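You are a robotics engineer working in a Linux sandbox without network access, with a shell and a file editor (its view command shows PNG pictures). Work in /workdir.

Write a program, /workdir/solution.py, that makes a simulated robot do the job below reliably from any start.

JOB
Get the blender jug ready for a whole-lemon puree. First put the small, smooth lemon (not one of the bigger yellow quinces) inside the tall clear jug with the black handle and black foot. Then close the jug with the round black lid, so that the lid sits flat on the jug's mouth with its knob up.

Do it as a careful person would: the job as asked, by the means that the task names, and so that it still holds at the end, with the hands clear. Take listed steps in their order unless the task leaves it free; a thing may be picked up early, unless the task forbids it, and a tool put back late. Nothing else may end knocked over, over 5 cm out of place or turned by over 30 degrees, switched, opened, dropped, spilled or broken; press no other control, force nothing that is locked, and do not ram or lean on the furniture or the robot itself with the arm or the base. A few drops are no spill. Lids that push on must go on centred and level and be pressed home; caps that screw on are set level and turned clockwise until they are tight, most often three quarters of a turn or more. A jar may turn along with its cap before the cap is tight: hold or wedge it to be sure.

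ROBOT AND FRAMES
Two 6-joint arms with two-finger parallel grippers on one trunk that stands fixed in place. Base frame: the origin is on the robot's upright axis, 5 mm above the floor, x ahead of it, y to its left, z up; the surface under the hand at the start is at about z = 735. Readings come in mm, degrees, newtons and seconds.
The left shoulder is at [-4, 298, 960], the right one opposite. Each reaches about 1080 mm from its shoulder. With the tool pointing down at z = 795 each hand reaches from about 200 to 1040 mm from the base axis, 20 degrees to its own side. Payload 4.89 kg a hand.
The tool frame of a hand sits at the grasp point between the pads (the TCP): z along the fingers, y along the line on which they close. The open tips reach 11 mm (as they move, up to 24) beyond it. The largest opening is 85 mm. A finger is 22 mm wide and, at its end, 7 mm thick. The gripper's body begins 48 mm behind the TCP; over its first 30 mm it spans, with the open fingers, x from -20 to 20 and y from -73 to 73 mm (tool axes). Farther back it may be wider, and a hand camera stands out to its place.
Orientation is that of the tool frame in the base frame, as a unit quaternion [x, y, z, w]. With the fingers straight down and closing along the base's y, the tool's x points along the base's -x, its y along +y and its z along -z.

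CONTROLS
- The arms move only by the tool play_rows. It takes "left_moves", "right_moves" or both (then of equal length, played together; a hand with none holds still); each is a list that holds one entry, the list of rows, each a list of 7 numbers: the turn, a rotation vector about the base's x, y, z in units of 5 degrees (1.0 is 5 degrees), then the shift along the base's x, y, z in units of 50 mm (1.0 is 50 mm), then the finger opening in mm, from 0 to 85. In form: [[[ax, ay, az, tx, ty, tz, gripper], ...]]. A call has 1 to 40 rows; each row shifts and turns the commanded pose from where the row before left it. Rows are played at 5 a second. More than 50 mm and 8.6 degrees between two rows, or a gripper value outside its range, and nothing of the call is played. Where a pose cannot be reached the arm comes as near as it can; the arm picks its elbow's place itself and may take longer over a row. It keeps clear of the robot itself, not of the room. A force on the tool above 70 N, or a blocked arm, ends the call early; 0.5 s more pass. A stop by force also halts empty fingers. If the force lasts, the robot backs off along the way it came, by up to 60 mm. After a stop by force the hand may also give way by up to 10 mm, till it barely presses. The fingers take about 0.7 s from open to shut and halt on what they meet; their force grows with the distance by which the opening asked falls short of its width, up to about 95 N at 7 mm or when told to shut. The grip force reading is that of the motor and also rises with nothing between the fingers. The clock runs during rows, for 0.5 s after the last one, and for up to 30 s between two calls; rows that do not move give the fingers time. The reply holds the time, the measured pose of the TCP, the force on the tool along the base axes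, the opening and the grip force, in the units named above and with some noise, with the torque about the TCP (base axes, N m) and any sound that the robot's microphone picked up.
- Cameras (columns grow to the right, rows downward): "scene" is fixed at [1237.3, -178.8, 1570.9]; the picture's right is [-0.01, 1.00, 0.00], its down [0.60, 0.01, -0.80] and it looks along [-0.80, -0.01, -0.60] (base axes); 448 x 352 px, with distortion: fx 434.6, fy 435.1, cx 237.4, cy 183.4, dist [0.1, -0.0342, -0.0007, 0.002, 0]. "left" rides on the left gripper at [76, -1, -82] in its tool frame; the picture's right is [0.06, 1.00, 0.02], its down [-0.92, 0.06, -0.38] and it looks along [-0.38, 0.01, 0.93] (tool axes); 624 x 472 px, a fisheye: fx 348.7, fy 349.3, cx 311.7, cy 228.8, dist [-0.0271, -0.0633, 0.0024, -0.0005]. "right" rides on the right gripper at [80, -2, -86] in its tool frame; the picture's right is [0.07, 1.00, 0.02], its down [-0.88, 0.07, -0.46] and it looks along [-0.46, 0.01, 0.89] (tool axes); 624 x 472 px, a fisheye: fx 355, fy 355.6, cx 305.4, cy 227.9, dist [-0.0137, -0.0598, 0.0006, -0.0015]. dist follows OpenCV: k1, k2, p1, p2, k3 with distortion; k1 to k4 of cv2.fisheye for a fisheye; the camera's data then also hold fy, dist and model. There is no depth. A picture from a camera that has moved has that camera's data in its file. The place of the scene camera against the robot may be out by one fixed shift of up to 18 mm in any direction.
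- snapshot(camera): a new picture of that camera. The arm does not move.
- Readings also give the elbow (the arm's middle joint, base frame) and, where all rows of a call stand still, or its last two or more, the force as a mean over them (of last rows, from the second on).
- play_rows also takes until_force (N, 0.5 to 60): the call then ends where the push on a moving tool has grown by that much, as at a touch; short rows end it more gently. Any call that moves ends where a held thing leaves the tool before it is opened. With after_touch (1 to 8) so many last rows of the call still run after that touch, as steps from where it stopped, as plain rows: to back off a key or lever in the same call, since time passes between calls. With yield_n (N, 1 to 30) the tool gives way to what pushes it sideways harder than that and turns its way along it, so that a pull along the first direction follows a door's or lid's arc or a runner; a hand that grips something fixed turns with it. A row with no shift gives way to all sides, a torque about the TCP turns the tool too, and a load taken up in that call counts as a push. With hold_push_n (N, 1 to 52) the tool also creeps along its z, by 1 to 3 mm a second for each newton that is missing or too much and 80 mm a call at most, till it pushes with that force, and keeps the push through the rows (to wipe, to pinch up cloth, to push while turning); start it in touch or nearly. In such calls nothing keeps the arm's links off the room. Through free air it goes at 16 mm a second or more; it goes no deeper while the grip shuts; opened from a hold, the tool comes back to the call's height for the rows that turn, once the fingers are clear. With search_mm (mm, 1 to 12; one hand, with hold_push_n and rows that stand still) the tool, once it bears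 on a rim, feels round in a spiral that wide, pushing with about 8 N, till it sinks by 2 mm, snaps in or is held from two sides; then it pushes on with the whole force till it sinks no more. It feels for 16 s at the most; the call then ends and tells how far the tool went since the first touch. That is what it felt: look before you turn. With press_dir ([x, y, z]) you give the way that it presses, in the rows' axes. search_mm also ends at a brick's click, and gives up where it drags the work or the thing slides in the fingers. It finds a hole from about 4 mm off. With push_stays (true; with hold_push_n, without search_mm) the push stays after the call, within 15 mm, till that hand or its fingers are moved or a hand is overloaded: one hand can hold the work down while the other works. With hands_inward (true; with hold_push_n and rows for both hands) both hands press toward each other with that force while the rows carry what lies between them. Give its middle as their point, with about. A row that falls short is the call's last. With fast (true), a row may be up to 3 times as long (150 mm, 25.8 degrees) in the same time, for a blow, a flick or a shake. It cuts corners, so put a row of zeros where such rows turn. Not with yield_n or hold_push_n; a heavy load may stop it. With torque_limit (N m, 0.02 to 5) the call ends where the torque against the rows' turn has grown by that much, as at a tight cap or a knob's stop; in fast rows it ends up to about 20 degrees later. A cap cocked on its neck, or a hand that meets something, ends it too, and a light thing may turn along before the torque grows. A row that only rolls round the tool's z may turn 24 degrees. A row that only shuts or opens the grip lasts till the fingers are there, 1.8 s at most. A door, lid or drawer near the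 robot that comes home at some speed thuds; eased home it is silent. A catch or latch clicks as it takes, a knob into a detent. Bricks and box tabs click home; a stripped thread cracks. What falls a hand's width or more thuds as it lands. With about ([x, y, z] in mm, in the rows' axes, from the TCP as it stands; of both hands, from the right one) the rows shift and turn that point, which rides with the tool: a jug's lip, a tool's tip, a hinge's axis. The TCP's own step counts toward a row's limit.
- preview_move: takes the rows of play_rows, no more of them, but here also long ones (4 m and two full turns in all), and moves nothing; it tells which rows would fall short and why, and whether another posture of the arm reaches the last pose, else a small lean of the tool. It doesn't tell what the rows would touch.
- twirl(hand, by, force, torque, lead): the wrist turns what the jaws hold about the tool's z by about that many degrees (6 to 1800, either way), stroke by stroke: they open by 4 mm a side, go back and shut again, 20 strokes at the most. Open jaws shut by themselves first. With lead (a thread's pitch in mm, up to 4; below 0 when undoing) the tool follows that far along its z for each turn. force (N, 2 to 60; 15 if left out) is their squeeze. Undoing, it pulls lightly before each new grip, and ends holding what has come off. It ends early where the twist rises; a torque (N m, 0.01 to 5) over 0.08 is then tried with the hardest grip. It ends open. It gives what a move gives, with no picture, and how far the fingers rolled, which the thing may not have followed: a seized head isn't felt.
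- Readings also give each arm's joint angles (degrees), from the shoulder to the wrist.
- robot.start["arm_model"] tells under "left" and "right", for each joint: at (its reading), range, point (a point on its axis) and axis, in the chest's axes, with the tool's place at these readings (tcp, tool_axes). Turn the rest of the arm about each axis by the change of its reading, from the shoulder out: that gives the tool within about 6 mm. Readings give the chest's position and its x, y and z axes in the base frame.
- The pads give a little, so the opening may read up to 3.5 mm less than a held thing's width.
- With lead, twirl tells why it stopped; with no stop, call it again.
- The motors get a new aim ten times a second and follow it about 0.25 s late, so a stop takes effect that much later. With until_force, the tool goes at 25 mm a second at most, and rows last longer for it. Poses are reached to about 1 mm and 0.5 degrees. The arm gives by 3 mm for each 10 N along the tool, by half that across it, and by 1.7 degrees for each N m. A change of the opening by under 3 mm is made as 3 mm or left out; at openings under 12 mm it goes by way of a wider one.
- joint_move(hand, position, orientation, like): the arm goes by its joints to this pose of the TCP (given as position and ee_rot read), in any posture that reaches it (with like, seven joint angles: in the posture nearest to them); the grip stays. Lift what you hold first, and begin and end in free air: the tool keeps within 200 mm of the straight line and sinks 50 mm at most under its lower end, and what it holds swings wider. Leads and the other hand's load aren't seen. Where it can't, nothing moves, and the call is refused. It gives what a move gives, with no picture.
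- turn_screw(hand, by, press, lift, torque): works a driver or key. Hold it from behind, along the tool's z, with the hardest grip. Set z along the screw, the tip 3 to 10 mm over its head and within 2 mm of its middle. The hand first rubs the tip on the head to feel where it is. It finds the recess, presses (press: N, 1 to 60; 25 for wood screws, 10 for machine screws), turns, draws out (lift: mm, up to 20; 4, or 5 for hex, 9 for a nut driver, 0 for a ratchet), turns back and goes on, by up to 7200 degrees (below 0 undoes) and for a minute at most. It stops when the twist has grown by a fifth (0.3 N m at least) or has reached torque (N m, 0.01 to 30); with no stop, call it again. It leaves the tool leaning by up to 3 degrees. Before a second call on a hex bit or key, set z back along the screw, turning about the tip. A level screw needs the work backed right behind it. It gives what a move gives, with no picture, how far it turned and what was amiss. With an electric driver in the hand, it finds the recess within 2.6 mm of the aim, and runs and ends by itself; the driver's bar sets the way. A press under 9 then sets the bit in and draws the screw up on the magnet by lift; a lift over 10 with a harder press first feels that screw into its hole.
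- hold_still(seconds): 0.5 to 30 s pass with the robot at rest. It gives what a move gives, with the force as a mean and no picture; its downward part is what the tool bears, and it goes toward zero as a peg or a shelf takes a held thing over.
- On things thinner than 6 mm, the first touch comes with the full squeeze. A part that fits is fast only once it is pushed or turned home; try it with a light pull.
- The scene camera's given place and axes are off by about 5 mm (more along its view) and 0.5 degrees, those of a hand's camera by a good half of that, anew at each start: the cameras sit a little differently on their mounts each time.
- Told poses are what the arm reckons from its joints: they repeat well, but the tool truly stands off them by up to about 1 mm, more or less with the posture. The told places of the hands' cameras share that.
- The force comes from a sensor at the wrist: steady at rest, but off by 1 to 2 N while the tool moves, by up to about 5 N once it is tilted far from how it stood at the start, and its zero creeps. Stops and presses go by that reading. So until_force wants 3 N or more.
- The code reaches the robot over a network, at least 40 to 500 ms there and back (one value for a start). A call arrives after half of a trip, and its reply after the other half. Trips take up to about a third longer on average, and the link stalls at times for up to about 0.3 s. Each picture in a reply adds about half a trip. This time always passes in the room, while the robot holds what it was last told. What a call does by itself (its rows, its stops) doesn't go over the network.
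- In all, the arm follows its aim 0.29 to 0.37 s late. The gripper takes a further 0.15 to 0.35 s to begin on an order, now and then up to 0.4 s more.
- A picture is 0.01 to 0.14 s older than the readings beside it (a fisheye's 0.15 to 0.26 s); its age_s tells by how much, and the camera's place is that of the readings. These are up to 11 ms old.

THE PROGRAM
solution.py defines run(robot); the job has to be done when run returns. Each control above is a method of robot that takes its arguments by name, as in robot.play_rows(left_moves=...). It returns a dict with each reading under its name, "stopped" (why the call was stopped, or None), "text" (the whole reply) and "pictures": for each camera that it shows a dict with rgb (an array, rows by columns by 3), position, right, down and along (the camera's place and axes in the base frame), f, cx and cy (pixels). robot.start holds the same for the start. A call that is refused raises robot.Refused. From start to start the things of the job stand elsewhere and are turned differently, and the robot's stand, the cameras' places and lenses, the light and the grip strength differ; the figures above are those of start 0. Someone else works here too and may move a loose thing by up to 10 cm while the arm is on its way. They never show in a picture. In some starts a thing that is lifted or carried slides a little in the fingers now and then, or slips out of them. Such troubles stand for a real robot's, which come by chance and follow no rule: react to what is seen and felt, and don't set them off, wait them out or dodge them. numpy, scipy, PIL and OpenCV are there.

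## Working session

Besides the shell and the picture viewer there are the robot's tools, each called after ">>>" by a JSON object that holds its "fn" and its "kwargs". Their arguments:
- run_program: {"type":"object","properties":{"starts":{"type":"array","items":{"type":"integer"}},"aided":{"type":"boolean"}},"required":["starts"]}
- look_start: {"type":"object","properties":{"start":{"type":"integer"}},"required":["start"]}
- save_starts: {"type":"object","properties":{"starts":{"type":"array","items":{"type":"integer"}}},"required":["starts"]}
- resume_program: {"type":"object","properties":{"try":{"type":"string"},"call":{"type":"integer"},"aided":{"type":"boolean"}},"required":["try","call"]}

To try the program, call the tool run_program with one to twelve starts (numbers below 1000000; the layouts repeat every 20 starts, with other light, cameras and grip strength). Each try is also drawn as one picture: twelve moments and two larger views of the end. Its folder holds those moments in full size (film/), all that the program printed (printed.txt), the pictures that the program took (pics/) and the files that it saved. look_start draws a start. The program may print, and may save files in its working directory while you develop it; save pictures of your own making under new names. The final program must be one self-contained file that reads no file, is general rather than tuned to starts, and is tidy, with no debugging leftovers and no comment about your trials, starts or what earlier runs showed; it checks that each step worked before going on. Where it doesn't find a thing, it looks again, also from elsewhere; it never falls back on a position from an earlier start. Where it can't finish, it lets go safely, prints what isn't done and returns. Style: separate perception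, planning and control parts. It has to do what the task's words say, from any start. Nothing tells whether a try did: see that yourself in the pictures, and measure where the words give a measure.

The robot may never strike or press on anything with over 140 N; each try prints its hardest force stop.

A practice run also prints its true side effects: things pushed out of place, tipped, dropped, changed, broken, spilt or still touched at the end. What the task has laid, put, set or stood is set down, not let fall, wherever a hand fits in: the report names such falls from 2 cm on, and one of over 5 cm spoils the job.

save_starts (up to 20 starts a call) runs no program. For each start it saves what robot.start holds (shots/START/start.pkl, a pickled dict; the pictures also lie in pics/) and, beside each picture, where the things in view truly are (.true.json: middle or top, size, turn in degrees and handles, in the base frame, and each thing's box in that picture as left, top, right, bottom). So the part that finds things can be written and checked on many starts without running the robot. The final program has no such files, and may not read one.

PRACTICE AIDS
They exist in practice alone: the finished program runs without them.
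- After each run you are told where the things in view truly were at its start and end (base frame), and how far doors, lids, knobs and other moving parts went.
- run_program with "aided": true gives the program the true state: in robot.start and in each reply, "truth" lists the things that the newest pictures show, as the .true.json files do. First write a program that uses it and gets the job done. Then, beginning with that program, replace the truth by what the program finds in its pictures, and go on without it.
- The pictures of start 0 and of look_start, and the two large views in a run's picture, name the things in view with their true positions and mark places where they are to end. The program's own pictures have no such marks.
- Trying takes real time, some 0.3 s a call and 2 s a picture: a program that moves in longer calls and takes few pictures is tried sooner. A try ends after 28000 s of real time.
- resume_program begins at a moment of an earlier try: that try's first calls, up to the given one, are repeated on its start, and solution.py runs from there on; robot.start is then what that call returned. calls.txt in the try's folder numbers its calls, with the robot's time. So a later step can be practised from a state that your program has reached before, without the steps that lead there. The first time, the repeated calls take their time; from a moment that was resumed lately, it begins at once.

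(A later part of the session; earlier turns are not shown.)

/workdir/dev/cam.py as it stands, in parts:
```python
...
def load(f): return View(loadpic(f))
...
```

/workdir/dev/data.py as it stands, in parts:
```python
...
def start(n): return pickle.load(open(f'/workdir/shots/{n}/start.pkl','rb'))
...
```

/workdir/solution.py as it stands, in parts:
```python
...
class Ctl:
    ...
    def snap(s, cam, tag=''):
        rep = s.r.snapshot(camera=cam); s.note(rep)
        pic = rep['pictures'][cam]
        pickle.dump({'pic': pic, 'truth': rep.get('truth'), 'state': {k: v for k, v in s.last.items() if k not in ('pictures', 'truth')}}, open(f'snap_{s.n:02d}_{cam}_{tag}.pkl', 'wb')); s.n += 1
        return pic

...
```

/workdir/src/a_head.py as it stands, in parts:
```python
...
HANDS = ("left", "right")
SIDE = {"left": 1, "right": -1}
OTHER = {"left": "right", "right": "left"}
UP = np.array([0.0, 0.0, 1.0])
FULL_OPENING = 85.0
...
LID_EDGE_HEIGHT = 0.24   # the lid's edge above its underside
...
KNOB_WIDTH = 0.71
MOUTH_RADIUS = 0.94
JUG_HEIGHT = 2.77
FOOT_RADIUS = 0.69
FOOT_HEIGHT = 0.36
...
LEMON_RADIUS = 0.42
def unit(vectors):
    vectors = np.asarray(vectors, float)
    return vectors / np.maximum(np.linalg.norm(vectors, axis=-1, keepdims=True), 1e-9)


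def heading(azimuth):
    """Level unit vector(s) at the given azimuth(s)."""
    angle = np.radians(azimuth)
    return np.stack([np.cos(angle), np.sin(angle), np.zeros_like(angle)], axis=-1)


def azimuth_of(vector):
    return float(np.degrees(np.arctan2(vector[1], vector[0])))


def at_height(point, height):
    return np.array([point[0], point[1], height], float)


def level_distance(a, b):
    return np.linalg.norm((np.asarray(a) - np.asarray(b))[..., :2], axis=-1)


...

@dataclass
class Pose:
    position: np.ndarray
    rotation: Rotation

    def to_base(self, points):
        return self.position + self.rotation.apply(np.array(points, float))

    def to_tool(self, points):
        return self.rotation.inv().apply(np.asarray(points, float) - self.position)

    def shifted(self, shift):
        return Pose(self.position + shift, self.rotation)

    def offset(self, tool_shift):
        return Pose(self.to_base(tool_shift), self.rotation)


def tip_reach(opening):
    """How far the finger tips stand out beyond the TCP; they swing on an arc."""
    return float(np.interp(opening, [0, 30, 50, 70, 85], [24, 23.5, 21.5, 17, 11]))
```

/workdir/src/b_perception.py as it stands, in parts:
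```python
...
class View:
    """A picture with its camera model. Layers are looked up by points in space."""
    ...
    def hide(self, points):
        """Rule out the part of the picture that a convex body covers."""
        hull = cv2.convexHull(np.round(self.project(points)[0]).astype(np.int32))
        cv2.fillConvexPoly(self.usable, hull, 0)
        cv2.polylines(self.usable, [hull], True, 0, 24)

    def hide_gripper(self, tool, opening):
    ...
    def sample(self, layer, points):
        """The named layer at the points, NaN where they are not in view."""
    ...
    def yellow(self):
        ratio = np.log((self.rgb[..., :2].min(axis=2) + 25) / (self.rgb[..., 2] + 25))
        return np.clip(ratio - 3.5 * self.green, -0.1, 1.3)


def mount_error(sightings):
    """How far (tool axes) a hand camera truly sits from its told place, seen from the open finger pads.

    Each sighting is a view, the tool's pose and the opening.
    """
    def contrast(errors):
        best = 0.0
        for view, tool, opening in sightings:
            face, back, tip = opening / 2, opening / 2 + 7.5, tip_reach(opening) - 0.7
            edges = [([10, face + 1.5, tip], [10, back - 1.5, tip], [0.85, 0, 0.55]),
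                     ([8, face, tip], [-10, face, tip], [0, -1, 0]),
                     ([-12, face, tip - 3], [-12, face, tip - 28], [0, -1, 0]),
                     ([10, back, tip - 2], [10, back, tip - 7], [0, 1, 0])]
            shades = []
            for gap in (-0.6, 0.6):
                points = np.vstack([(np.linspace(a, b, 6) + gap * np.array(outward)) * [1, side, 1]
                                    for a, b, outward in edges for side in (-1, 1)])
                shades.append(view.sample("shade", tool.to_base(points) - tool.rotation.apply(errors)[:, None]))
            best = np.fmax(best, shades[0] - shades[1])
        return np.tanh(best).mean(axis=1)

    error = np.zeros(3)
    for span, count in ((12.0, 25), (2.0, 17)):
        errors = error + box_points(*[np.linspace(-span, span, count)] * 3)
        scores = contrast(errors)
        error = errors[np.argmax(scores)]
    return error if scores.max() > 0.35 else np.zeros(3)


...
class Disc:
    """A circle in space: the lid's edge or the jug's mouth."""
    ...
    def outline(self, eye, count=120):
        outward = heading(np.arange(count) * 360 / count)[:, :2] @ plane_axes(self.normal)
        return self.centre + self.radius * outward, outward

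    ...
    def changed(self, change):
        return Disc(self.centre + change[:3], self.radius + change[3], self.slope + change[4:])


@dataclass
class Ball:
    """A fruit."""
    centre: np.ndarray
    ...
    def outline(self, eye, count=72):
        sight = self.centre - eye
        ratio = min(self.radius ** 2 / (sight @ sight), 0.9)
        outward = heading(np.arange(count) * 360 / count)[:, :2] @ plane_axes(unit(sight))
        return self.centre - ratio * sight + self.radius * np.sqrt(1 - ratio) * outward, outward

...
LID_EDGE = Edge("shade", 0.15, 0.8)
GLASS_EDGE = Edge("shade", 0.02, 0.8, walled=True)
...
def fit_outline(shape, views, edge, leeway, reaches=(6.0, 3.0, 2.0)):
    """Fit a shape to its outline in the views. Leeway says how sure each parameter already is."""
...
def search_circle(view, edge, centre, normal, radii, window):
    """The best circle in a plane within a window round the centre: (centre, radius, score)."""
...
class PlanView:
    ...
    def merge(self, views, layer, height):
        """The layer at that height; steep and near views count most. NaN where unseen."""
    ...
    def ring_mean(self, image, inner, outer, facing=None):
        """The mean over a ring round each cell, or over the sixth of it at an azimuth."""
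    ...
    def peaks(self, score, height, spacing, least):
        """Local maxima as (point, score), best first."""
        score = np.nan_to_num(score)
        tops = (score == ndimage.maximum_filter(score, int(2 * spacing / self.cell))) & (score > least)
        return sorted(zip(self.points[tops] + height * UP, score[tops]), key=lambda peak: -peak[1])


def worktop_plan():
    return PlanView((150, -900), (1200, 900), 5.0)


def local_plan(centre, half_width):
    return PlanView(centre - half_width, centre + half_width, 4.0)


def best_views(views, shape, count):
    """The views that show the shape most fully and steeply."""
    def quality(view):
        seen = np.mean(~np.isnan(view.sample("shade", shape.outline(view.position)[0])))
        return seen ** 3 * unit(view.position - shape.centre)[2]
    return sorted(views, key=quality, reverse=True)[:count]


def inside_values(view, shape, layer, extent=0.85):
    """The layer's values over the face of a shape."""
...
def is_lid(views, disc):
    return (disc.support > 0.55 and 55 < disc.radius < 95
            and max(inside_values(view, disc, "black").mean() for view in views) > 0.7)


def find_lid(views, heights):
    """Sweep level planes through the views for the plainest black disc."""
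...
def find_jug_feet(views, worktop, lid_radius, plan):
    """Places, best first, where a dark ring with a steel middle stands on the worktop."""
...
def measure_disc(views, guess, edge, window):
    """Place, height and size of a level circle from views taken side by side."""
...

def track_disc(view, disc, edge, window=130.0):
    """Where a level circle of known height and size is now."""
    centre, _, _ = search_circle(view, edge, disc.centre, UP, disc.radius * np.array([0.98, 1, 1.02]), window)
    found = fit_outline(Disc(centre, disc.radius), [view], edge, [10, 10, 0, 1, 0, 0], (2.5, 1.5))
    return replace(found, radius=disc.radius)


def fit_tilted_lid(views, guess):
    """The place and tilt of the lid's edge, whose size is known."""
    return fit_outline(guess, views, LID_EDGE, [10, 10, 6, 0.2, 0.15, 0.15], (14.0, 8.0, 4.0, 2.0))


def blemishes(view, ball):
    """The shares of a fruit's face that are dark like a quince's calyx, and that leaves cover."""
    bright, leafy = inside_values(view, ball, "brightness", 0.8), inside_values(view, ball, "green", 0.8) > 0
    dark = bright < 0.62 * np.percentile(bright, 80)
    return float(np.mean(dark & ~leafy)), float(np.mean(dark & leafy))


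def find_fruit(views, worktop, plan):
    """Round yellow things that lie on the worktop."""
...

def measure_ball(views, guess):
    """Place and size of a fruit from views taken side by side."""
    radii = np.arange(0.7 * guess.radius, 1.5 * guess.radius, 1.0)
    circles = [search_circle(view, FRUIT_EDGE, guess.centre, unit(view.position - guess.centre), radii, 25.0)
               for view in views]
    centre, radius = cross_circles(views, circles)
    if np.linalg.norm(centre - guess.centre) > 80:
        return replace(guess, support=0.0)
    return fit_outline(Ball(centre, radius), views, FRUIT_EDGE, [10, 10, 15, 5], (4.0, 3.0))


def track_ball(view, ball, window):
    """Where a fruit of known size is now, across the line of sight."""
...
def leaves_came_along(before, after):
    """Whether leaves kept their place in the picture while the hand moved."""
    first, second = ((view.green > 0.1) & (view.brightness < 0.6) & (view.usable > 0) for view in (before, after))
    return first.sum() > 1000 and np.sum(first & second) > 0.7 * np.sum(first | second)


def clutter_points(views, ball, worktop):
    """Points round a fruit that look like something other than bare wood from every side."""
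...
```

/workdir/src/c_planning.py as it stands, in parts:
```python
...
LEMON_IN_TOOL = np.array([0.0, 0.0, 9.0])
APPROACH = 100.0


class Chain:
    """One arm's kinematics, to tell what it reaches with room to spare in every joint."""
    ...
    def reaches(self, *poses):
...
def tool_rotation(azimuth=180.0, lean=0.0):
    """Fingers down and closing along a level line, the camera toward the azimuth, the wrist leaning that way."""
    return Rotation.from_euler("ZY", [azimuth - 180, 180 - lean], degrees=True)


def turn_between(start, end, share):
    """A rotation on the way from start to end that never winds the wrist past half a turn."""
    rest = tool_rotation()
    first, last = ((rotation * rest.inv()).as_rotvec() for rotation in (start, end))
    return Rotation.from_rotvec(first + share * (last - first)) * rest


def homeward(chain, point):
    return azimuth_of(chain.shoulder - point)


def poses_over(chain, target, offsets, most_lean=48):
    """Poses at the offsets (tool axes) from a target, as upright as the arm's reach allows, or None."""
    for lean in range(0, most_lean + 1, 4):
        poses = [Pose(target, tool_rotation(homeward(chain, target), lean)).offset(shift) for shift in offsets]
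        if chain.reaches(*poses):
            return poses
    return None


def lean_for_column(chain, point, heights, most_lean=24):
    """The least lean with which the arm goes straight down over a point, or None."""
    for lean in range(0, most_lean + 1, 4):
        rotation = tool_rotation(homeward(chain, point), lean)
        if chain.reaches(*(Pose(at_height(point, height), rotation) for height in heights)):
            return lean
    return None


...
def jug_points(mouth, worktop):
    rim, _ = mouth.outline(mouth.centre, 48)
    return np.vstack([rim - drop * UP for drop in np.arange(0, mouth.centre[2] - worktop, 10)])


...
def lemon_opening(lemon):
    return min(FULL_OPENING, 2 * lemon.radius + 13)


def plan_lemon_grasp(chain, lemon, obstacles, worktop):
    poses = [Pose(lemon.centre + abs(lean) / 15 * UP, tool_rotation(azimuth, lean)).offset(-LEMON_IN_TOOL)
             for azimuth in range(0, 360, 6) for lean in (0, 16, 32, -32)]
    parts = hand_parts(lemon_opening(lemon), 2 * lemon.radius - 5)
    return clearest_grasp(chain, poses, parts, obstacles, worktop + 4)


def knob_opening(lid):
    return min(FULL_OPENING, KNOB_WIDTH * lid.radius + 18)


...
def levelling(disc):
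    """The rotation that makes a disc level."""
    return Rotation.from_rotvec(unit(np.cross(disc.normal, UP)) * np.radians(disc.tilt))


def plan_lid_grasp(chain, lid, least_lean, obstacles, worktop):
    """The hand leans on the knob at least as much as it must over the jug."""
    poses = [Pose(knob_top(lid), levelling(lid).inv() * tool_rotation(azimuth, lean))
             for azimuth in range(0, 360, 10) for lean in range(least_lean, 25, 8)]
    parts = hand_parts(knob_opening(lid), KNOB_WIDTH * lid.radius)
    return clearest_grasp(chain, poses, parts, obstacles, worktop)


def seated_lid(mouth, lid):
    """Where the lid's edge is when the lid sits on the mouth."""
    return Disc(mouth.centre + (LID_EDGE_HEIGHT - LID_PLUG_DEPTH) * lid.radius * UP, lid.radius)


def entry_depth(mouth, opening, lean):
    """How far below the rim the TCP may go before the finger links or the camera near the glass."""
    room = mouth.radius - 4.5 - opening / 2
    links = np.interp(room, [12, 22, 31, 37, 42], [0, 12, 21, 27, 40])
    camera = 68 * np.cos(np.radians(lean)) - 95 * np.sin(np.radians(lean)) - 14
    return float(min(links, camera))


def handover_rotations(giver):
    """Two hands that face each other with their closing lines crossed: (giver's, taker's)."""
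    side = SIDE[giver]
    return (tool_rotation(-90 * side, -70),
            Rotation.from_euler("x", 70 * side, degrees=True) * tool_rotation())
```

```bash
cd /workdir && python3 - <<'E'
import re
p='src/b_perception.py'; s=open(p).read()
s=s.replace('''def mount_error(sightings):
    """How far (tool axes) a hand camera truly sits from its told place, seen from the open finger pads.

    Each sighting is a view, the tool's pose and the opening.
    """
    def contrast(errors):
''','''@dataclass
class Shot:
    """A hand camera's picture, with the pose and opening of that hand."""
    picture: dict
    tool: Pose
    opening: float

    def view(self, mount):
        view = View(self.picture)
        view.position += self.tool.rotation.apply(mount)
        view.hide_gripper(self.tool, self.opening)
        return view


def mount_error(shots):
    """How far (tool axes) a hand camera truly sits from its told place, judged by the open finger pads."""
    sightings = [(View(shot.picture), shot.tool, shot.opening) for shot in shots]

    def contrast(errors):
''')
s=s.replace('''        return np.clip(ratio - 3.5 * self.green, -0.1, 1.3)
''','''        return np.clip(ratio - 3.5 * self.green, -0.1, 1.3)

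    @cached_property
    def cluttered(self):
        """0 on bare wood, up to 1 on other colours and on edges."""
        wood = np.median(self.yellow[self.brightness > 0.85])
        edges = ndimage.gaussian_gradient_magnitude(self.shade, 1.0)
        return np.clip(np.abs(self.yellow - wood) / 0.3 + np.maximum(0.8 - self.brightness, 0) / 0.3 + edges / 0.05, 0, 1)
''')
s+='''

def lemon_doubt(views, ball, lid_radius):
    """Low for a small, smooth and round fruit; over 1 for a quince or anything else."""
    calyx, leaves = np.mean([blemishes(view, ball) for view in views], axis=0)
    size = ball.radius / lid_radius - LEMON_RADIUS
    return float(np.linalg.norm([size / 0.05, calyx / 0.06, leaves / 0.4, max(0.8 - ball.support, 0) / 0.4]))


def likely_lemons(views, worktop, lid_radius, plan):
    """The fruit on the plan, the most lemon-like first."""
    return sorted(find_fruit(views, worktop, plan),
                  key=lambda ball: lemon_doubt(best_views(views, ball, 1), ball, lid_radius))


def holds_lemon(views, mouth, worktop, lid_radius):
    """Whether views into the jug's mouth show the lemon on its floor."""
    guess = Ball(at_height(mouth.centre, worktop + (FOOT_HEIGHT + LEMON_RADIUS) * lid_radius),
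                 LEMON_RADIUS * lid_radius)
    ball = measure_ball(views, guess, 35.0)
    return bool(ball.support > 0.45 and level_distance(ball.centre, mouth.centre) < mouth.radius - 25
                and all(inside_values(view, ball, "yellow").mean() > 0.4 for view in views))


def looks_unchanged(before, after, centre, half_width):
    """Whether a level patch is the same in two views."""
    points = local_plan(centre, half_width).points + centre[2] * UP
    first, second = (view.sample("shade", points) for view in (before, after))
    seen = ~np.isnan(first + second)
    return seen.mean() > 0.5 and np.corrcoef(first[seen], second[seen])[0, 1] > 0.9


def free_spots(views, worktop):
    """Places on the worktop with the least standing round them, best first."""
    plan = worktop_plan()
    clutter = np.nan_to_num(plan.merge(views, "cluttered", worktop), nan=1.0)
    score = 2 - plan.ring_mean(clutter, 0, 70) - plan.ring_mean(clutter, 0, 130)
    return [point for point, _ in plan.peaks(score, worktop, 20, 1.0)]
'''
s=s.replace('''def measure_ball(views, guess):''','''def measure_ball(views, guess, window=25.0):''').replace("unit(view.position - guess.centre), radii, 25.0)","unit(view.position - guess.centre), radii, window)")
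open(p,'w').write(s)

p='src/c_planning.py'; s=open(p).read()
s=s[:s.index('def handover_rotations')]
s=s.replace('''def turn_between(start, end, share):
    """A rotation on the way from start to end that never winds the wrist past half a turn."""
    rest = tool_rotation()
    first, last = ((rotation * rest.inv()).as_rotvec() for rotation in (start, end))
    return Rotation.from_rotvec(first + share * (last - first)) * rest
''','''def poses_between(start, end, step):
    """Even steps to the end pose that never wind the wrist past half a turn."""
    rest = tool_rotation()
    first, last = ((pose.rotation * rest.inv()).as_rotvec() for pose in (start, end))
    shift = end.position - start.position
    count = int(np.ceil(max(np.linalg.norm(shift) / step, np.degrees(np.linalg.norm(last - first)) / 8, 1)))
    return [Pose(start.position + share * shift, Rotation.from_rotvec(first + share * (last - first)) * rest)
            for share in np.arange(1, count + 1) / count]
''')
s=s.replace('''def poses_over(chain''','''def raised(chain, pose, height):
    """The pose lifted to that height at least, and drawn in toward the shoulder where reach demands."""
    high = Pose(at_height(pose.position, max(height, pose.position[2])), pose.rotation)
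    inward = heading(homeward(chain, pose.position))
    return next((near for near in (high.shifted(pull * inward) for pull in range(0, 300, 15))
                 if chain.reaches(near)), high)


def route(chain, start, end, safe_height):
    """Waypoints to the end pose; longer ways lead over everything that stands on the worktop."""
    if level_distance(start.position, end.position) < 135:
        return [end]
    return [raised(chain, start, safe_height), raised(chain, end, safe_height), end]


def poses_over(chain''')
s=s.replace('''def lean_for_column(chain, point, heights, most_lean=24):
    """The least lean with which the arm goes straight down over a point, or None."""
    for lean in range(0, most_lean + 1, 4):
        rotation = tool_rotation(homeward(chain, point), lean)
        if chain.reaches(*(Pose(at_height(point, height), rotation) for height in heights)):
            return lean
    return None
''','''def lean_over(chain, point):
    """The least lean with which the arm comes straight down on a point, or None."""
    for lean in range(0, 21, 4):
        pose = Pose(point, tool_rotation(homeward(chain, point), lean))
        if chain.reaches(pose.shifted(HOVER * UP), pose):
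            return lean
    return None


def watch_pose(chain, hand, foot, height):
    """A pose beside the jug, out of the other hand's way, from which the camera sees its foot."""
    place = at_height(foot, height) + [-60, 290 * SIDE[hand], 0]
    return raised(chain, Pose(place, tool_rotation(120 * SIDE[hand], 8)), height)
''')
s=s.replace("APPROACH = 100.0\n","APPROACH = 100.0\nHOVER = 120.0\n")
s+='''def sits_flat(lid, mouth):
    seat = seated_lid(mouth, lid)
    return lid.tilt < 2.5 and level_distance(lid.centre, seat.centre) < 7 and abs(lid.centre - seat.centre)[2] < 5


'''
open(p,'w').write(s)
E
cat > src/d_control.py <<'E'
# ----------------------------------------------------------------------------
# Control
# ----------------------------------------------------------------------------

class Trouble(Exception):
    """A step did not work out."""


def require(value, complaint):
    if value is None or value is False or value is np.False_:
        raise Trouble(complaint)
    return value


@dataclass
class Load:
    """What a hand holds: the pose at which it can be set down, and the opening that lets it go."""
    rest: Pose
    release: float


class Arm:
    """One arm with its gripper and camera. Both arms share the latest readings."""

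    def __init__(self, robot, readings, hand):
        self.robot, self.readings, self.hand = robot, readings, hand
        self.chain = Chain(robot.start, hand)
        self.grip = FULL_OPENING
        self.mount = np.zeros(3)
        self.way_out = None
        self.load = None

    def reading(self, name):
        return np.array(self.readings[f"{self.hand}_{name}"], float)

    @property
    def pose(self):
        return Pose(self.reading("position"), Rotation.from_quat(self.reading("ee_rot")))

    @property
    def opening(self):
        return float(self.reading("opening"))

    def shoot(self):
        return Shot(self.robot.snapshot(camera=self.hand)["pictures"][self.hand], self.pose, self.opening)

    def look(self):
        return self.shoot().view(self.mount)

    def play(self, poses, **options):
        """Play one row for each pose. Returns why that was stopped, or None."""
        rows = [[*((after.rotation * before.rotation.inv()).as_rotvec(degrees=True) / 5).tolist(),
                 *((after.position - before.position) / 50).tolist(), float(self.grip)]
                for before, after in zip([self.pose, *poses], poses)]
        for first in range(0, len(rows), 40):
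            try:
                reply = self.robot.play_rows(**{f"{self.hand}_moves": [rows[first:first + 40]]}, **options)
            except self.robot.Refused as refusal:
                raise Trouble(f"a move was refused: {refusal}") from refusal
            self.readings.update(reply)
            if reply["stopped"]:
                return reply["stopped"]
        return None

    def short_of(self, pose):
        return float(np.linalg.norm(self.pose.position - pose.position))

    def move(self, *waypoints, step=None):
        """Go through free air and come to rest."""
        poses = [self.pose]
        for waypoint in waypoints:
            poses += poses_between(poses[-1], waypoint, step or (25.0 if self.load else 45.0))
        stopped = self.play(poses[1:] + poses[-1:] * 2)
        require(not stopped, f"the {self.hand} arm was stopped: {stopped}")
        require(self.short_of(poses[-1]) < 8, f"the {self.hand} arm fell short of its aim")

    def feel_toward(self, pose, force):
        """Go slowly until something pushes back. Returns whether it did."""
        self.way_out = self.way_out or self.pose
        return self.play(poses_between(self.pose, pose, 5.0), until_force=force) is not None

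    def withdraw(self):
        """Go back to where the hand began to feel its way."""
        if self.way_out:
            self.move(self.way_out, step=12.0)
        self.way_out = None

    def press_down(self, force):
        self.play([self.pose] * 8, hold_push_n=force, press_dir=[0, 0, -1])

    def set_grip(self, opening):
        self.grip = float(np.clip(opening, 0, FULL_OPENING))
        self.play([self.pose] * 3)

    def squeeze(self, width, force):
        """Close on a thing of about that width, step by step, until the grip has that force."""
        for short in (8, 11, 14, 17):
            self.set_grip(width - short)
            if self.reading("finger_force") > force:
                break

    def release(self, opening):
        self.set_grip(opening)
        self.load = None


E
cat > src/e_task.py <<'E'
# ----------------------------------------------------------------------------
# The job
# ----------------------------------------------------------------------------

ATTEMPTS = 5
# Where each hand looks from (ahead, and to its own side); one set after the other.
SURVEY_STATIONS = (((340, 200), (620, 260)),
                   ((420, 520), (660, 400), (580, 170), (300, 230)))
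# Where the tool stands, in its own axes, from a thing that it measures.
MOUTH_VIEWS = ((-38, -35, -140), (-38, 35, -140))
FRUIT_VIEWS = ((0, 60, -170), (0, -60, -170), (-80, 0, -170))
LID_VIEWS = ((20, -60, -310), (20, 60, -310))
SEATED_LID_VIEWS = ((0, -45, -110), (0, 45, -110))


class Job:
    def __init__(self, robot):
        readings = dict(robot.start)
        self.arms = {hand: Arm(robot, readings, hand) for hand in HANDS}
        self.survey_height = max(arm.pose.position[2] for arm in self.arms.values())
        self.safe_height = self.survey_height
        self.shots = {hand: [Shot(robot.start["pictures"][hand], arm.pose, arm.opening)]
                      for hand, arm in self.arms.items()}
        self.surveys = 0
        self.views = []
        self.worktop = self.lid = self.mouth = self.lid_rest = None

    def persist(self, step):
        """Try a step until it has worked, with a new look round after each trouble."""
        for attempt in range(ATTEMPTS):
            try:
                if attempt or not self.views:
                    self.clear_hands()
                    self.survey()
                step()
                return True
            except Trouble as trouble:
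                print(f"Trouble: {trouble}.")
        return False

    # Getting about

    def travel(self, arm, pose):
        arm.move(*route(arm.chain, arm.pose, pose, self.safe_height))

    def park(self, arm):
        pose = Pose(np.array([380.0, 480.0 * SIDE[arm.hand], self.safe_height + 30]), tool_rotation())
        if arm.short_of(pose) > 10:
            self.travel(arm, pose)

    def other(self, arm):
        return self.arms[OTHER[arm.hand]]

    def choose_arm(self, *points):
        """The arm that best reaches the points, the first above all. The other one makes room."""
        def drawback(arm):
            return ([lean_over(arm.chain, point) is None for point in points],
                    level_distance(arm.chain.shoulder, points[0]))
        arm = min(self.arms.values(), key=drawback)
        self.park(self.other(arm))
        return arm

    def set_down(self, arm):
        self.travel(arm, arm.load.rest.offset([0, 0, -APPROACH]))
        arm.feel_toward(arm.load.rest.offset([0, 0, 8]), 4)
        arm.release(arm.load.release)
        arm.withdraw()

    def clear_hands(self):
        """Set down whatever is held, and leave both hands open and out of the work."""
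        for arm in self.arms.values():
            if arm.load and arm.opening < arm.grip + 1.5:
                arm.load = None
            arm.withdraw()
            if arm.load:
                self.park(self.other(arm))
                self.set_down(arm)
            if arm.grip < FULL_OPENING:
                arm.set_grip(FULL_OPENING)
            if SIDE[arm.hand] * arm.pose.position[1] < 60:
                self.park(arm)

    # Looking

    def survey(self):
        """Look over the worktop. The lid, being plainest, gives its height and the blender's size."""
        stations = SURVEY_STATIONS[self.surveys % len(SURVEY_STATIONS)]
        self.surveys += 1
        self.views = []
        for hand, arm in self.arms.items():
            for ahead, aside in stations:
                station = Pose(np.array([ahead, SIDE[hand] * aside, 0.0]), tool_rotation())
                self.travel(arm, raised(arm.chain, station, self.survey_height))
                self.shots[hand].append(arm.shoot())
            if self.surveys == 1:
                arm.mount = mount_error(self.shots[hand])
            self.views += [shot.view(arm.mount) for shot in self.shots[hand]]
            self.shots[hand].clear()
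        if self.lid and self.covers_mouth(self.lid):
            return
        lid = require(find_lid(self.views, self.survey_height - np.arange(640, 300, -20)), "no lid is in sight")
        self.lid = replace(lid, radius=(self.lid or lid).radius)
        if self.worktop is None:
            self.worktop = lid.centre[2] - LID_EDGE_HEIGHT * lid.radius
            self.safe_height = self.worktop + 355

    def look_over(self, arm, point, offsets):
        views = []
        for pose in require(poses_over(arm.chain, point, offsets), "a thing is too far off to look at"):
            self.travel(arm, pose)
            views.append(arm.look())
        return views

    def measure_mouth(self, arm, guess):
        """The jug's mouth near the guess, seen from right above, and these views; else None."""
        for _ in range(3):
            views = self.look_over(arm, guess.centre, MOUTH_VIEWS)
            near = max((track_disc(view, guess, GLASS_EDGE) for view in views), key=lambda disc: disc.support)
            mouth = measure_disc(views, near, GLASS_EDGE, 25.0)
            if max(near.support, mouth.support) < 0.4:
                break
            if level_distance(near.centre, guess.centre) < 20:
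                return (mouth, views) if is_mouth(views, mouth, self.worktop, self.lid.radius) else None
            guess = near
        return None

    def locate_jug(self, arm=None):
        """Measure the jug's mouth anew. Returns whether the lemon lies in the jug."""
        height = self.worktop + JUG_HEIGHT * self.lid.radius
        guesses = [Disc(at_height(foot, height), MOUTH_RADIUS * self.lid.radius)
                   for foot, _ in find_jug_feet(self.views, self.worktop, self.lid.radius, worktop_plan())]
        for guess in ([self.mouth] if self.mouth else []) + guesses:
            found = self.measure_mouth(arm or self.choose_arm(guess.centre), guess)
            if found:
                self.mouth, views = found
                return holds_lemon(views, self.mouth, self.worktop, self.lid.radius)
        raise Trouble("the jug is not in sight")

    def locate_lemon(self):
        """The arm that is to take the lemon, the lemon, and close views of it."""
        guesses = likely_lemons(self.views, self.worktop, self.lid.radius, worktop_plan())[:3]
        for _ in range(5):
            guess = guesses.pop(0) if guesses else require(None, "the lemon is not in sight")
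            arm = self.choose_arm(guess.centre, self.mouth.centre)
            views = self.look_over(arm, guess.centre, FRUIT_VIEWS)
            for near in likely_lemons(views, self.worktop, self.lid.radius, local_plan(guess.centre, 170.0))[:1]:
                lemon = measure_ball(views, near)
                if level_distance(near.centre, guess.centre) > 35:
                    guesses.insert(0, near)
                elif lemon_doubt(views, lemon, self.lid.radius) < 1:
                    return arm, lemon, views
        raise Trouble("the lemon is not in sight")

    def measure_lid(self, arm):
        for _ in range(3):
            guess = Disc(self.lid.centre, self.lid.radius)
            views = self.look_over(arm, guess.centre, SEATED_LID_VIEWS if self.covers_mouth(guess) else LID_VIEWS)
            near = track_disc(views[-1], guess, LID_EDGE)
            lid = fit_outline(measure_disc(views, near, LID_EDGE, 25.0), views, LID_EDGE,
                              [10, 10, 10, 3, 0.15, 0.15], (8.0, 4.0, 2.0))
            require(is_lid(views, lid), "the lid is no longer where it was")
            self.lid = lid
            if level_distance(lid.centre, guess.centre) < 35:
                return
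        raise Trouble("the lid keeps moving")

    def covers_mouth(self, lid):
        return self.mouth is not None and np.linalg.norm(lid.centre - self.mouth.centre) < lid.radius

    # The lemon

    def fill_jug(self):
        if self.locate_jug():
            return
        arm, lemon = self.take_lemon()
        if lean_over(arm.chain, self.mouth.centre) is None:
            self.pass_lemon_on(arm)
            arm, lemon = self.take_lemon()
        self.lower_lemon(arm, lemon)
        require(self.locate_jug(arm), "the lemon is not in the jug")

    def take_lemon(self):
        arm, lemon, views = self.locate_lemon()
        obstacles = np.vstack([clutter_points(views + best_views(self.views, lemon, 3), lemon, self.worktop),
                               jug_points(self.mouth, self.worktop)])
        grasp = require(plan_lemon_grasp(arm.chain, lemon, obstacles, self.worktop), "the lemon is out of reach")
        arm.set_grip(lemon_opening(lemon))
        arm.move(grasp.offset([0, 0, -APPROACH]))
        seen = track_ball(arm.look(), lemon, 20.0)
        require(seen.support > 0.45 and np.linalg.norm(seen.centre - lemon.centre) < 8, "the lemon has moved")
        grasp = grasp.shifted(seen.centre - lemon.centre)
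        arm.feel_toward(grasp, 6)
        require(arm.short_of(grasp) < 8, "something is in the fingers' way")
        require(self.lemon_in_hand(arm, arm.look(), lemon), "the lemon is not between the fingers")
        arm.load = Load(arm.pose, lemon_opening(lemon))
        arm.squeeze(2 * lemon.radius, 22)
        before = arm.look()
        arm.move(arm.pose.offset([0, 0, -30]), step=6.0)
        after = arm.look()
        if leaves_came_along(before, after) or not self.lemon_in_hand(arm, after, lemon):
            arm.feel_toward(arm.load.rest, 4)
            arm.release(arm.load.release)
            raise Trouble("the lemon did not come away by itself")
        arm.withdraw()
        return arm, lemon

    @staticmethod
    def lemon_in_hand(arm, view, lemon):
        """The lemon as it sits between the fingers, or None."""
        seen = track_ball(view, Ball(arm.pose.to_base(LEMON_IN_TOOL), lemon.radius), 18.0)
        return seen if seen.support > 0.45 and inside_values(view, seen, "yellow").mean() > 0.4 else None

    def pass_lemon_on(self, arm):
        """Lay the lemon on a free spot that the other hand reaches too."""
        rest = arm.load.rest
        poses = (Pose(at_height(spot, rest.position[2]), rest.rotation) for spot in free_spots(self.views, self.worktop))
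        arm.load.rest = require(next((pose for pose in poses
                                      if level_distance(pose.position, self.mouth.centre) > 3 * self.mouth.radius
                                      and lean_over(self.other(arm).chain, pose.position) == 0
                                      and arm.chain.reaches(pose.offset([0, 0, -APPROACH]), pose)), None),
                                "there is no free spot that both hands reach")
        self.set_down(arm)
        self.clear_hands()
        self.survey()

    def lower_lemon(self, arm, lemon):
        """Take the lemon as deep into the mouth as the hand fits, and let go there."""
        for height in (HOVER, 55.0):
            for _ in range(3):
                lean = require(lean_over(arm.chain, self.mouth.centre), "the jug is out of reach")
                at_rim = Pose(self.mouth.centre, tool_rotation(homeward(arm.chain, self.mouth.centre), lean))
                self.travel(arm, at_rim.shifted(height * UP))
                view = arm.look()
                held = require(self.lemon_in_hand(arm, view, lemon), "the lemon has left the fingers")
                view.hide(held.outline(view.position)[0])
                seen = track_disc(view, self.mouth, GLASS_EDGE)
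                require(seen.support > 0.45, "the jug is no longer under the hand")
                self.mouth = seen
                if level_distance(seen.centre, at_rim.position) < 6:
                    break
            else:
                raise Trouble("the jug keeps moving")
        opening = arm.opening + 10
        inside = Pose(self.mouth.centre - entry_depth(self.mouth, opening, lean) * UP, at_rim.rotation)
        if arm.feel_toward(inside, 4):
            require(arm.pose.position[2] < self.mouth.centre[2], "the lemon met something over the jug's mouth")
            arm.move(arm.pose.shifted(10 * UP))
        arm.release(opening)
        if self.lemon_in_hand(arm, arm.look(), lemon):
            arm.move(at_rim.shifted(10 * UP), step=8.0)
            arm.set_grip(FULL_OPENING)
        arm.withdraw()

    # The lid

    def close_jug(self):
        arm = self.choose_arm(self.lid.centre, self.mouth.centre)
        reference = None if self.covers_mouth(self.lid) else self.sight_jug(arm, self.other(arm))
        self.measure_lid(arm)
        if sits_flat(self.lid, self.mouth):
            return
        self.take_lid(arm)
        self.seat_lid(arm, reference)
        self.measure_lid(arm)
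        require(sits_flat(self.lid, self.mouth), "the lid does not sit flat")

    def jug_foot(self):
        return at_height(self.mouth.centre, self.worktop + FOOT_HEIGHT * self.lid.radius)

    def sight_jug(self, arm, watcher):
        """Measure the open mouth. The lid will hide it, so the watcher's view of the jug is returned."""
        require(self.locate_jug(arm), "the lemon is not in the jug")
        self.travel(watcher, watch_pose(watcher.chain, watcher.hand, self.jug_foot(), self.safe_height))
        return watcher.look()

    def take_lid(self, arm):
        lean = require(lean_over(arm.chain, self.mouth.centre), "the jug is out of reach")
        grasp = require(plan_lid_grasp(arm.chain, self.lid, lean, jug_points(self.mouth, self.worktop), self.worktop),
                        "the lid is out of reach")
        arm.set_grip(knob_opening(self.lid))
        above = grasp.shifted(45 * self.lid.normal)
        arm.move(raised(arm.chain, above, arm.pose.position[2] - 40), above)
        seen = track_disc(arm.look(), self.lid, LID_EDGE, 20.0)
        require(seen.support > 0.5 and level_distance(seen.centre, self.lid.centre) < 12, "the lid has moved")
        grasp = grasp.shifted(seen.centre - self.lid.centre)
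        self.lid.centre = seen.centre
        arm.move(grasp.shifted(35 * self.lid.normal))
        touched = arm.feel_toward(grasp.shifted(-12 * self.lid.normal), 4)
        require(touched and arm.short_of(grasp) < 12, "the finger tips did not come down beside the knob")
        arm.move(arm.pose.shifted(6 * self.lid.normal))
        if not self.covers_mouth(self.lid):
            self.lid_rest = arm.pose
        arm.set_grip(0)
        if abs(arm.opening - KNOB_WIDTH * self.lid.radius) > 12:
            arm.release(knob_opening(self.lid))
            raise Trouble("the fingers missed the knob")
        arm.load = Load(self.lid_rest, knob_opening(self.lid))
        self.lid_in_tool = self.lid.moved(arm.pose.inverse())
        arm.withdraw()

    def seating_pose(self, arm):
        """See how the lid sits in the fingers now. Returns the tool's pose that would seat it."""
        require(arm.opening > KNOB_WIDTH * self.lid.radius / 2, "the lid has left the fingers")
        view = arm.look()
        held = fit_tilted_lid([view], self.lid_in_tool.moved(arm.pose))
        require(is_lid([view], held), "the lid is not to be seen in the fingers")
        self.lid_in_tool = held.moved(arm.pose.inverse())
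        centred = Pose(seated_lid(self.mouth, self.lid).centre, levelling(held) * arm.pose.rotation)
        return centred.offset(-self.lid_in_tool.centre)

    def seat_lid(self, arm, reference):
        watcher = self.other(arm)
        turn = Rotation.from_euler("z", homeward(arm.chain, self.mouth.centre)
                                   - azimuth_of(arm.pose.rotation.apply([1, 0, 0])), degrees=True)
        rotation = turn * arm.pose.rotation
        for _ in range(3):
            if reference is None:
                self.travel(arm, raised(arm.chain, Pose(self.mouth.centre + [0, 330 * SIDE[arm.hand], 0], rotation),
                                        self.safe_height))
                reference = self.sight_jug(watcher, watcher)
            arm.move(raised(arm.chain, arm.pose, self.mouth.centre[2] + HOVER))
            self.travel(arm, Pose(self.mouth.centre + 90 * UP, rotation))
            arm.move(self.seating_pose(arm).shifted(28 * UP), step=12.0)
            if looks_unchanged(reference, watcher.look(), self.jug_foot(), self.mouth.radius):
                break
            reference = None
        else:
            raise Trouble("the jug keeps moving")
        seat = self.seating_pose(arm)
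        arm.move(seat.shifted(22 * UP), step=5.0)
        touched = arm.feel_toward(seat.shifted(-8 * UP), 5)
        self.lid = seated_lid(self.mouth, self.lid)
        require(touched and arm.short_of(seat) < 5, "the lid did not go into the mouth")
        arm.press_down(20)
        arm.move(arm.pose.shifted(1 * UP))
        arm.release(knob_opening(self.lid))
        arm.withdraw()
        arm.move(arm.pose.shifted(40 * UP))

    def finish(self):
        """Leave the hands empty, open and high up, as far as that can be done."""
        for _ in range(3):
            try:
                self.clear_hands()
                for arm in self.arms.values():
                    self.park(arm)
                return
            except Trouble as trouble:
                print(f"Trouble: {trouble}.")


def run(robot):
    job = Job(robot)
    filled = job.persist(job.fill_jug)
    closed = filled and job.persist(job.close_jug)
    job.finish()
    if closed:
        print("Done: the lemon is in the jug and the lid sits flat on its mouth.")
    elif filled:
        print("Not done: the lemon is in the jug, but the lid is not seated.")
    else:
        print("Not done: the lemon is not in the jug, and the jug is not closed.")
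E
python3 - <<'E'
p='/workdir/src/a_head.py'; s=open(p).read()
s=s.replace('''    def to_tool(self, points):
        return self.rotation.inv().apply(np.asarray(points, float) - self.position)
''','''    def inverse(self):
        return Pose(-self.rotation.inv().apply(self.position), self.rotation.inv())
''')
open(p,'w').write(s)
p='/workdir/src/b_perception.py'; s=open(p).read()
s=s.replace('''        return Disc(self.centre + change[:3], self.radius + change[3], self.slope + change[4:])
''','''        return Disc(self.centre + change[:3], self.radius + change[3], self.slope + change[4:])

    def moved(self, pose):
        normal = pose.rotation.apply(self.normal)
        return Disc(pose.to_base(self.centre), self.radius, normal[:2] / normal[2])
''')
s=s.replace('''def track_disc(view, disc, edge, window=130.0):
    """Where a level circle of known height and size is now."""
    centre, _, _ = search_circle(view, edge, disc.centre, UP, disc.radius * np.array([0.98, 1, 1.02]), window)
    found = fit_outline(Disc(centre, disc.radius), [view], edge, [10, 10, 0, 1, 0, 0], (2.5, 1.5))
    return replace(found, radius=disc.radius)
''','''def track_disc(view, disc, edge, window=130.0):
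    """Where a circle of about that height, tilt and size is now."""
    radii = disc.radius * np.arange(0.94, 1.07, 0.02)
    centre, radius, _ = search_circle(view, edge, disc.centre, disc.normal, radii, window)
    found = fit_outline(Disc(centre, radius, disc.slope), [view], edge, [10, 10, 0, 2, 0, 0], (2.5, 1.5))
    return replace(found, radius=disc.radius)


def is_mouth(views, disc, worktop, lid_radius):
    """Whether a circle suits the lid in size and height, and stands over a dark foot."""
    foot = Disc(at_height(disc.centre, worktop + FOOT_HEIGHT * lid_radius), 0.85 * FOOT_RADIUS * lid_radius)
    shades = np.concatenate([view.sample("brightness", foot.outline(view.position)[0]) for view in views])
    return (disc.support > 0.5 and abs(disc.radius / lid_radius - MOUTH_RADIUS) < 0.08
            and abs((disc.centre[2] - worktop) / lid_radius - JUG_HEIGHT) < 0.5 and np.mean(shades < 0.6) > 0.4)
''')
open(p,'w').write(s)
E
cat > src/z_dev.py <<'E'


# ---- development wrapper (never part of the final file)
import pickle as _pk, traceback as _tb, time as _time
np.set_printoptions(precision=1, suppress=True)
_LOG = []; _TRUTH = {}; _TXT = []
def _say(*a): _TXT.append(' '.join(str(x) for x in a))
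class _Rec:
    def __init__(s, robot):
        s.r = robot; s.start = robot.start; s.Refused = robot.Refused; s.note('start', {}, robot.start)
    def note(s, name, kw, rep):
        for t in rep.get('truth') or []:
            if isinstance(t, dict) and 'centre' in t:
                o = _TRUTH.get(t['name'])
                if o and (np.linalg.norm(np.subtract(o['centre'], t['centre'])) > 2.5) and (t['name'] not in ('lemon', 'blender lid') or not any(a.load for a in _JOB[0].arms.values())):
                    _say('     ~moved', t['name'], np.subtract(t['centre'], o['centre']), t.get('tilt'))
                _TRUTH[t['name']] = t
        d = {k: v for k, v in rep.items() if k != 'pictures'}
        d['pictures'] = {c: {k: v for k, v in p.items() if k != 'rgb'} for c, p in (rep.get('pictures') or {}).items()}
        _LOG.append((name, kw, d))
        if name == 'play_rows':
            h = 'left' if 'left_moves' in kw else 'right'
            _say('  #%d' % (len(_LOG) - 1), h[0], np.array(rep[h + '_position']), 'F', rep[h + '_contact_force'], 'o %.0f' % kw[h + '_moves'][0][0][6], rep[h + '_opening'], rep[h + '_finger_force'], {k: v for k, v in kw.items() if 'moves' not in k} or '', rep['stopped'] or '', rep.get('heard') or '')
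        elif name == 'snapshot': _say('  #%d' % (len(_LOG) - 1), 'snap', kw['camera'])
    def __getattr__(s, name):
        def call(**kw):
            rep = getattr(s.r, name)(**kw); s.note(name, kw, rep); return rep
        return call
def _true(name):
    t = _TRUTH.get(name)
    if not t: return None
    p = np.array(t['centre'], float)
    if name == 'blender jug':
        a = np.radians(t['yaw']); p -= (t['size'][0] - t['size'][1] * 1.025) / 2 * np.array([np.cos(a), np.sin(a), 0]); p[2] = t['foot_top_z'][1]
    return p
def _show(x):
    if isinstance(x, (Disc, Ball)):
        ts = [(n, _true(n)) for n in (('lemon',) if isinstance(x, Ball) else ('blender jug', 'blender lid')) if _true(n) is not None]
        e = min(((np.linalg.norm(x.centre - p), n[-3:], x.centre - p) for n, p in ts), default=None, key=lambda q: q[0])
        return '<%s r%.1f s%.2f%s%s>' % (x.centre, x.radius, x.support, ' t%.1f' % x.tilt if isinstance(x, Disc) else '', ' err %s %s' % e[1:] if e and e[0] < 150 else '')
    if isinstance(x, Pose):
        a, _, z = x.rotation.as_matrix().T
        return '<%s cam %.0f from %.0f lean %.0f>' % (x.position, azimuth_of(a), azimuth_of(-z), np.degrees(np.arccos(-z[2])))
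    if isinstance(x, (list, tuple)): return '[' + ', '.join(_show(y) for y in x[:4]) + ']'
    if isinstance(x, (float, np.floating)): return '%.2f' % x
    return str(x)
def _wrap(name):
    f = globals()[name]
    def g(*a, **k):
        _DEPTH[0] += 1
        try: r = f(*a, **k)
        finally: _DEPTH[0] -= 1
        if not _DEPTH[0]: _say(name, _show(r))
        return r
    globals()[name] = g
_DEPTH = [0]; _JOB = []
for _n in 'mount_error find_lid find_jug_feet measure_disc track_disc is_mouth holds_lemon likely_lemons measure_ball lemon_doubt plan_lemon_grasp track_ball leaves_came_along fit_outline fit_tilted_lid plan_lid_grasp looks_unchanged sits_flat entry_depth free_spots measure_lid measure_mouth'.split():
    if _n in globals(): _wrap(_n)
_init = Job.__init__
def _new_init(s, robot): _JOB[:] = [s]; _init(s, robot)
Job.__init__ = _new_init
_print = print
def print(*a): _say('!!', *a); _print('#%d' % (len(_LOG) - 1), *a)
_run = run
def run(robot):
    _LOG.clear(); _TRUTH.clear(); _TXT.clear(); t0 = _time.process_time()
    try: _run(_Rec(robot))
    except Exception: print(_tb.format_exc())
    finally:
        if not getattr(robot, 'replay', False) is True:
            _pk.dump(_LOG, open('log.pkl', 'wb')); open('trace.txt', 'w').write('\n'.join(_TXT) + '\n')
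        _print('cpu %.0f' % (_time.process_time() - t0))
E
cat > build.sh <<'E'
#!/bin/sh
cd /workdir; if [ "$1" = final ]; then cat src/[a-e]_*.py > solution.py; else cat src/[a-e]_*.py src/z_dev.py > solution.py; fi; python3 -c "import solution"; rm -rf __pycache__
E
chmod +x build.sh; ./build.sh
```

```text
(no output)
```

>>> {"fn": "run_program", "kwargs": {"starts": [20,21,22], "aided": true}}

```text
start 20: the program ran to its end; ended at 246 s after 129 calls; force stops 0; side effects: none; picture: runs/008_start20/film.png
truly, at the start (base frame, mm): lemon middle [665.0, -492.0, 767.0], turned -96.0 degrees; blender jug middle [466.0, -3.0, 845.0], turned -96.0 degrees; blender lid middle [393.0, 223.0, 756.0], turned -179.0 degrees; lid middle [695.0, 121.0, 1016.0], turned 66.0 degrees; lid safety pin middle [460.0, -53.0, 950.0], slid to -0.0 (shut 0.0, open 5.0); jar lid middle [564.0, 335.0, 856.0], turned -56.0 degrees; crumpled tissue middle [632.0, -347.0, 767.0]; mallow flower middle [414.0, -336.0, 796.0], turned -97.0 degrees; evening primrose flower middle [382.0, -349.0, 808.0], turned -95.0 degrees; plastic stopper middle [599.0, -408.0, 752.0], turned -96.0 degrees; olive oil bottle middle [695.0, 121.0, 879.0], turned 66.0 degrees; loose thyme stalk middle [579.0, -458.0, 748.0], turned -96.0 degrees; wilted primrose flower middle [379.0, -420.0, 790.0], turned -107.0 degrees; lemon balm sprig middle [410.0, -384.0, 783.0], turned -95.0 degrees; oval grater middle [521.0, -317.0, 757.0], turned -109.0 degrees; pink rose middle [355.0, -310.0, 810.0], turned -97.0 degrees
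truly, at the end (base frame, mm): lemon middle [475.0, 47.0, 796.0], turned -6.0 degrees; blender jug middle [466.0, -3.0, 845.0], turned -96.0 degrees; blender lid middle [468.0, 23.0, 962.0], turned 167.0 degrees; open primrose flower middle [329.0, -495.0, 828.0], turned -96.0 degrees; mixing beaker middle [326.0, -490.0, 827.0], turned -159.0 degrees; peppermint sprig middle [318.0, -486.0, 814.0], turned -96.0 degrees; evening primrose flower middle [382.0, -349.0, 808.0], turned -95.0 degrees; mortar middle [414.0, 517.0, 780.0], turned -90.0 degrees; red rose middle [332.0, -346.0, 813.0], turned -96.0 degrees; jar lid middle [564.0, 335.0, 856.0], turned -56.0 degrees; pink rose middle [355.0, -310.0, 810.0], turned -97.0 degrees; white yarrow sprig middle [346.0, -414.0, 784.0], turned -94.0 degrees; rosebud sprig middle [392.0, -415.0, 783.0], turned -94.0 degrees; marigold sprig middle [372.0, -413.0, 781.0], turned -95.0 degrees; mallow flower middle [414.0, -336.0, 796.0], turned -97.0 degrees; lemon balm sprig middle [410.0, -384.0, 783.0], turned -95.0 degrees
truly, parts that move: lid safety pin slides from 0 (shut) to 5 (open) mm: -0 at the start, -0 to -0 on the way, -0 at the end; spray button slides from 0 (shut) to 5 (open) mm: -0 at the start, -0 to -0 on the way, -0 at the end
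#33 Trouble: the jug is no longer under the hand.
#129 Done: the lemon is in the jug and the lid sits flat on its mouth.
cpu 16

start 21: the program ran to its end; ended at 468 s after 249 calls; force stops 0; side effects: none; picture: runs/008_start21/film.png
truly, at the start (base frame, mm): lemon middle [983.0, -331.0, 759.0], turned -93.0 degrees; blender jug middle [904.0, 205.0, 834.0], turned 178.0 degrees; blender lid middle [668.0, 297.0, 748.0], turned 174.0 degrees; jar lid middle [672.0, 41.0, 845.0], turned -157.0 degrees; red rose middle [651.0, -208.0, 803.0], turned -93.0 degrees; pink rose middle [672.0, -172.0, 801.0], turned -93.0 degrees; evening primrose flower middle [700.0, -208.0, 798.0], turned -91.0 degrees; pink yarrow sprig middle [649.0, -255.0, 766.0], turned -93.0 degrees; open primrose flower middle [657.0, -354.0, 818.0], turned -93.0 degrees; short yarrow sprig middle [665.0, -197.0, 764.0], turned -93.0 degrees; white yarrow sprig middle [668.0, -273.0, 775.0], turned -91.0 degrees; mixing beaker middle [653.0, -349.0, 817.0], turned -155.0 degrees; mint sprig middle [737.0, -204.0, 768.0], turned -95.0 degrees; soap dispenser pump middle [704.0, 492.0, 882.0], slid to -0.0 (shut 0.0, open 13.0); patterned bowl middle [697.0, -234.0, 755.0], turned -93.0 degrees; marigold sprig middle [693.0, -271.0, 772.0], turned -92.0 degrees
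truly, at the end (base frame, mm): lemon middle [923.0, 179.0, 787.0], turned -64.0 degrees; blender jug middle [904.0, 205.0, 834.0], turned 178.0 degrees; blender lid middle [674.0, 174.0, 748.0], turned 177.0 degrees; soap dispenser pump middle [704.0, 492.0, 882.0], slid to -0.0 (shut 0.0, open 13.0); mixing beaker middle [653.0, -349.0, 817.0], turned -155.0 degrees; wooden spoon middle [675.0, -690.0, 890.0], turned 25.0 degrees
truly, parts that move: soap dispenser pump slides from 0 (shut) to 13 (open) mm: -0 at the start, -0 to -0 on the way, -0 at the end; lid safety pin slides from 0 (shut) to 5 (open) mm: -0 at the start, -0 to -0 on the way, -0 at the end; spray button slides from 0 (shut) to 5 (open) mm: -0 at the start, -0 to -0 on the way, -0 at the end
#95 Trouble: the lid has moved.
#124 Trouble: the left arm was stopped: stopped in row 6 (left hand): the held thing left the tool; the commanded pose is now the measured one.
#165 Trouble: the left arm was stopped: stopped in row 5 (left hand): the held thing left the tool; the commanded pose is now the measured one.
#199 Trouble: the left arm was stopped: stopped in row 5 (left hand): the held thing left the tool; the commanded pose is now the measured one.
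#241 Trouble: the left arm was stopped: stopped in row 5 (left hand): the held thing left the tool; the commanded pose is now the measured one.
#249 Not done: the lemon is in the jug, but the lid is not seated.
cpu 29

start 22: the program ran to its end; ended at 210 s after 122 calls; force stops 0; side effects: none; picture: runs/008_start22/film.png
truly, at the start (base frame, mm): lemon middle [723.0, -491.0, 785.0], turned -94.0 degrees; blender jug middle [528.0, 10.0, 862.0], turned 173.0 degrees; blender lid middle [411.0, 326.0, 774.0], turned -61.0 degrees; body lotion pump bottle pump middle [756.0, 110.0, 957.0], slid to -0.0 (shut 0.0, open 13.0); pink rose middle [406.0, -326.0, 828.0], turned -94.0 degrees
truly, at the end (base frame, mm): lemon middle [530.0, 14.0, 815.0], turned -22.0 degrees; blender jug middle [528.0, 10.0, 862.0], turned 173.0 degrees; blender lid middle [554.0, 6.0, 979.0], turned -84.0 degrees; open primrose flower middle [390.0, -511.0, 845.0], turned -94.0 degrees; mixing beaker middle [386.0, -506.0, 844.0], turned -156.0 degrees; peppermint sprig middle [378.0, -503.0, 832.0], turned -94.0 degrees; red rose middle [385.0, -362.0, 831.0], turned -94.0 degrees; evening primrose flower middle [435.0, -363.0, 826.0], turned -92.0 degrees; mortar middle [433.0, 514.0, 799.0], turned -102.0 degrees; pink rose middle [406.0, -326.0, 828.0], turned -94.0 degrees; white yarrow sprig middle [401.0, -429.0, 802.0], turned -91.0 degrees; bunch of leaves middle [386.0, -506.0, 783.0], turned -94.0 degrees; marigold sprig middle [428.0, -427.0, 798.0], turned -92.0 degrees; pink yarrow sprig middle [382.0, -410.0, 792.0], turned -94.0 degrees; rosebud sprig middle [448.0, -428.0, 801.0], turned -91.0 degrees; mallow flower middle [466.0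, -348.0, 813.0], turned -94.0 degrees
truly, parts that move: body lotion pump bottle pump slides from 0 (shut) to 13 (open) mm: -0 at the start, -0 to -0 on the way, -0 at the end; lid safety pin slides from 0 (shut) to 5 (open) mm: -0 at the start, -0 to -0 on the way, -0 at the end; dial turns from 0 (shut) to 355 (open) degrees: 0 at the start, 0 to 0 on the way, 0 at the end
#56 Trouble: the lid has moved.
#105 Trouble: the left arm fell short of its aim.
#122 Done: the lemon is in the jug and the lid sits flat on its mouth.
cpu 14
```

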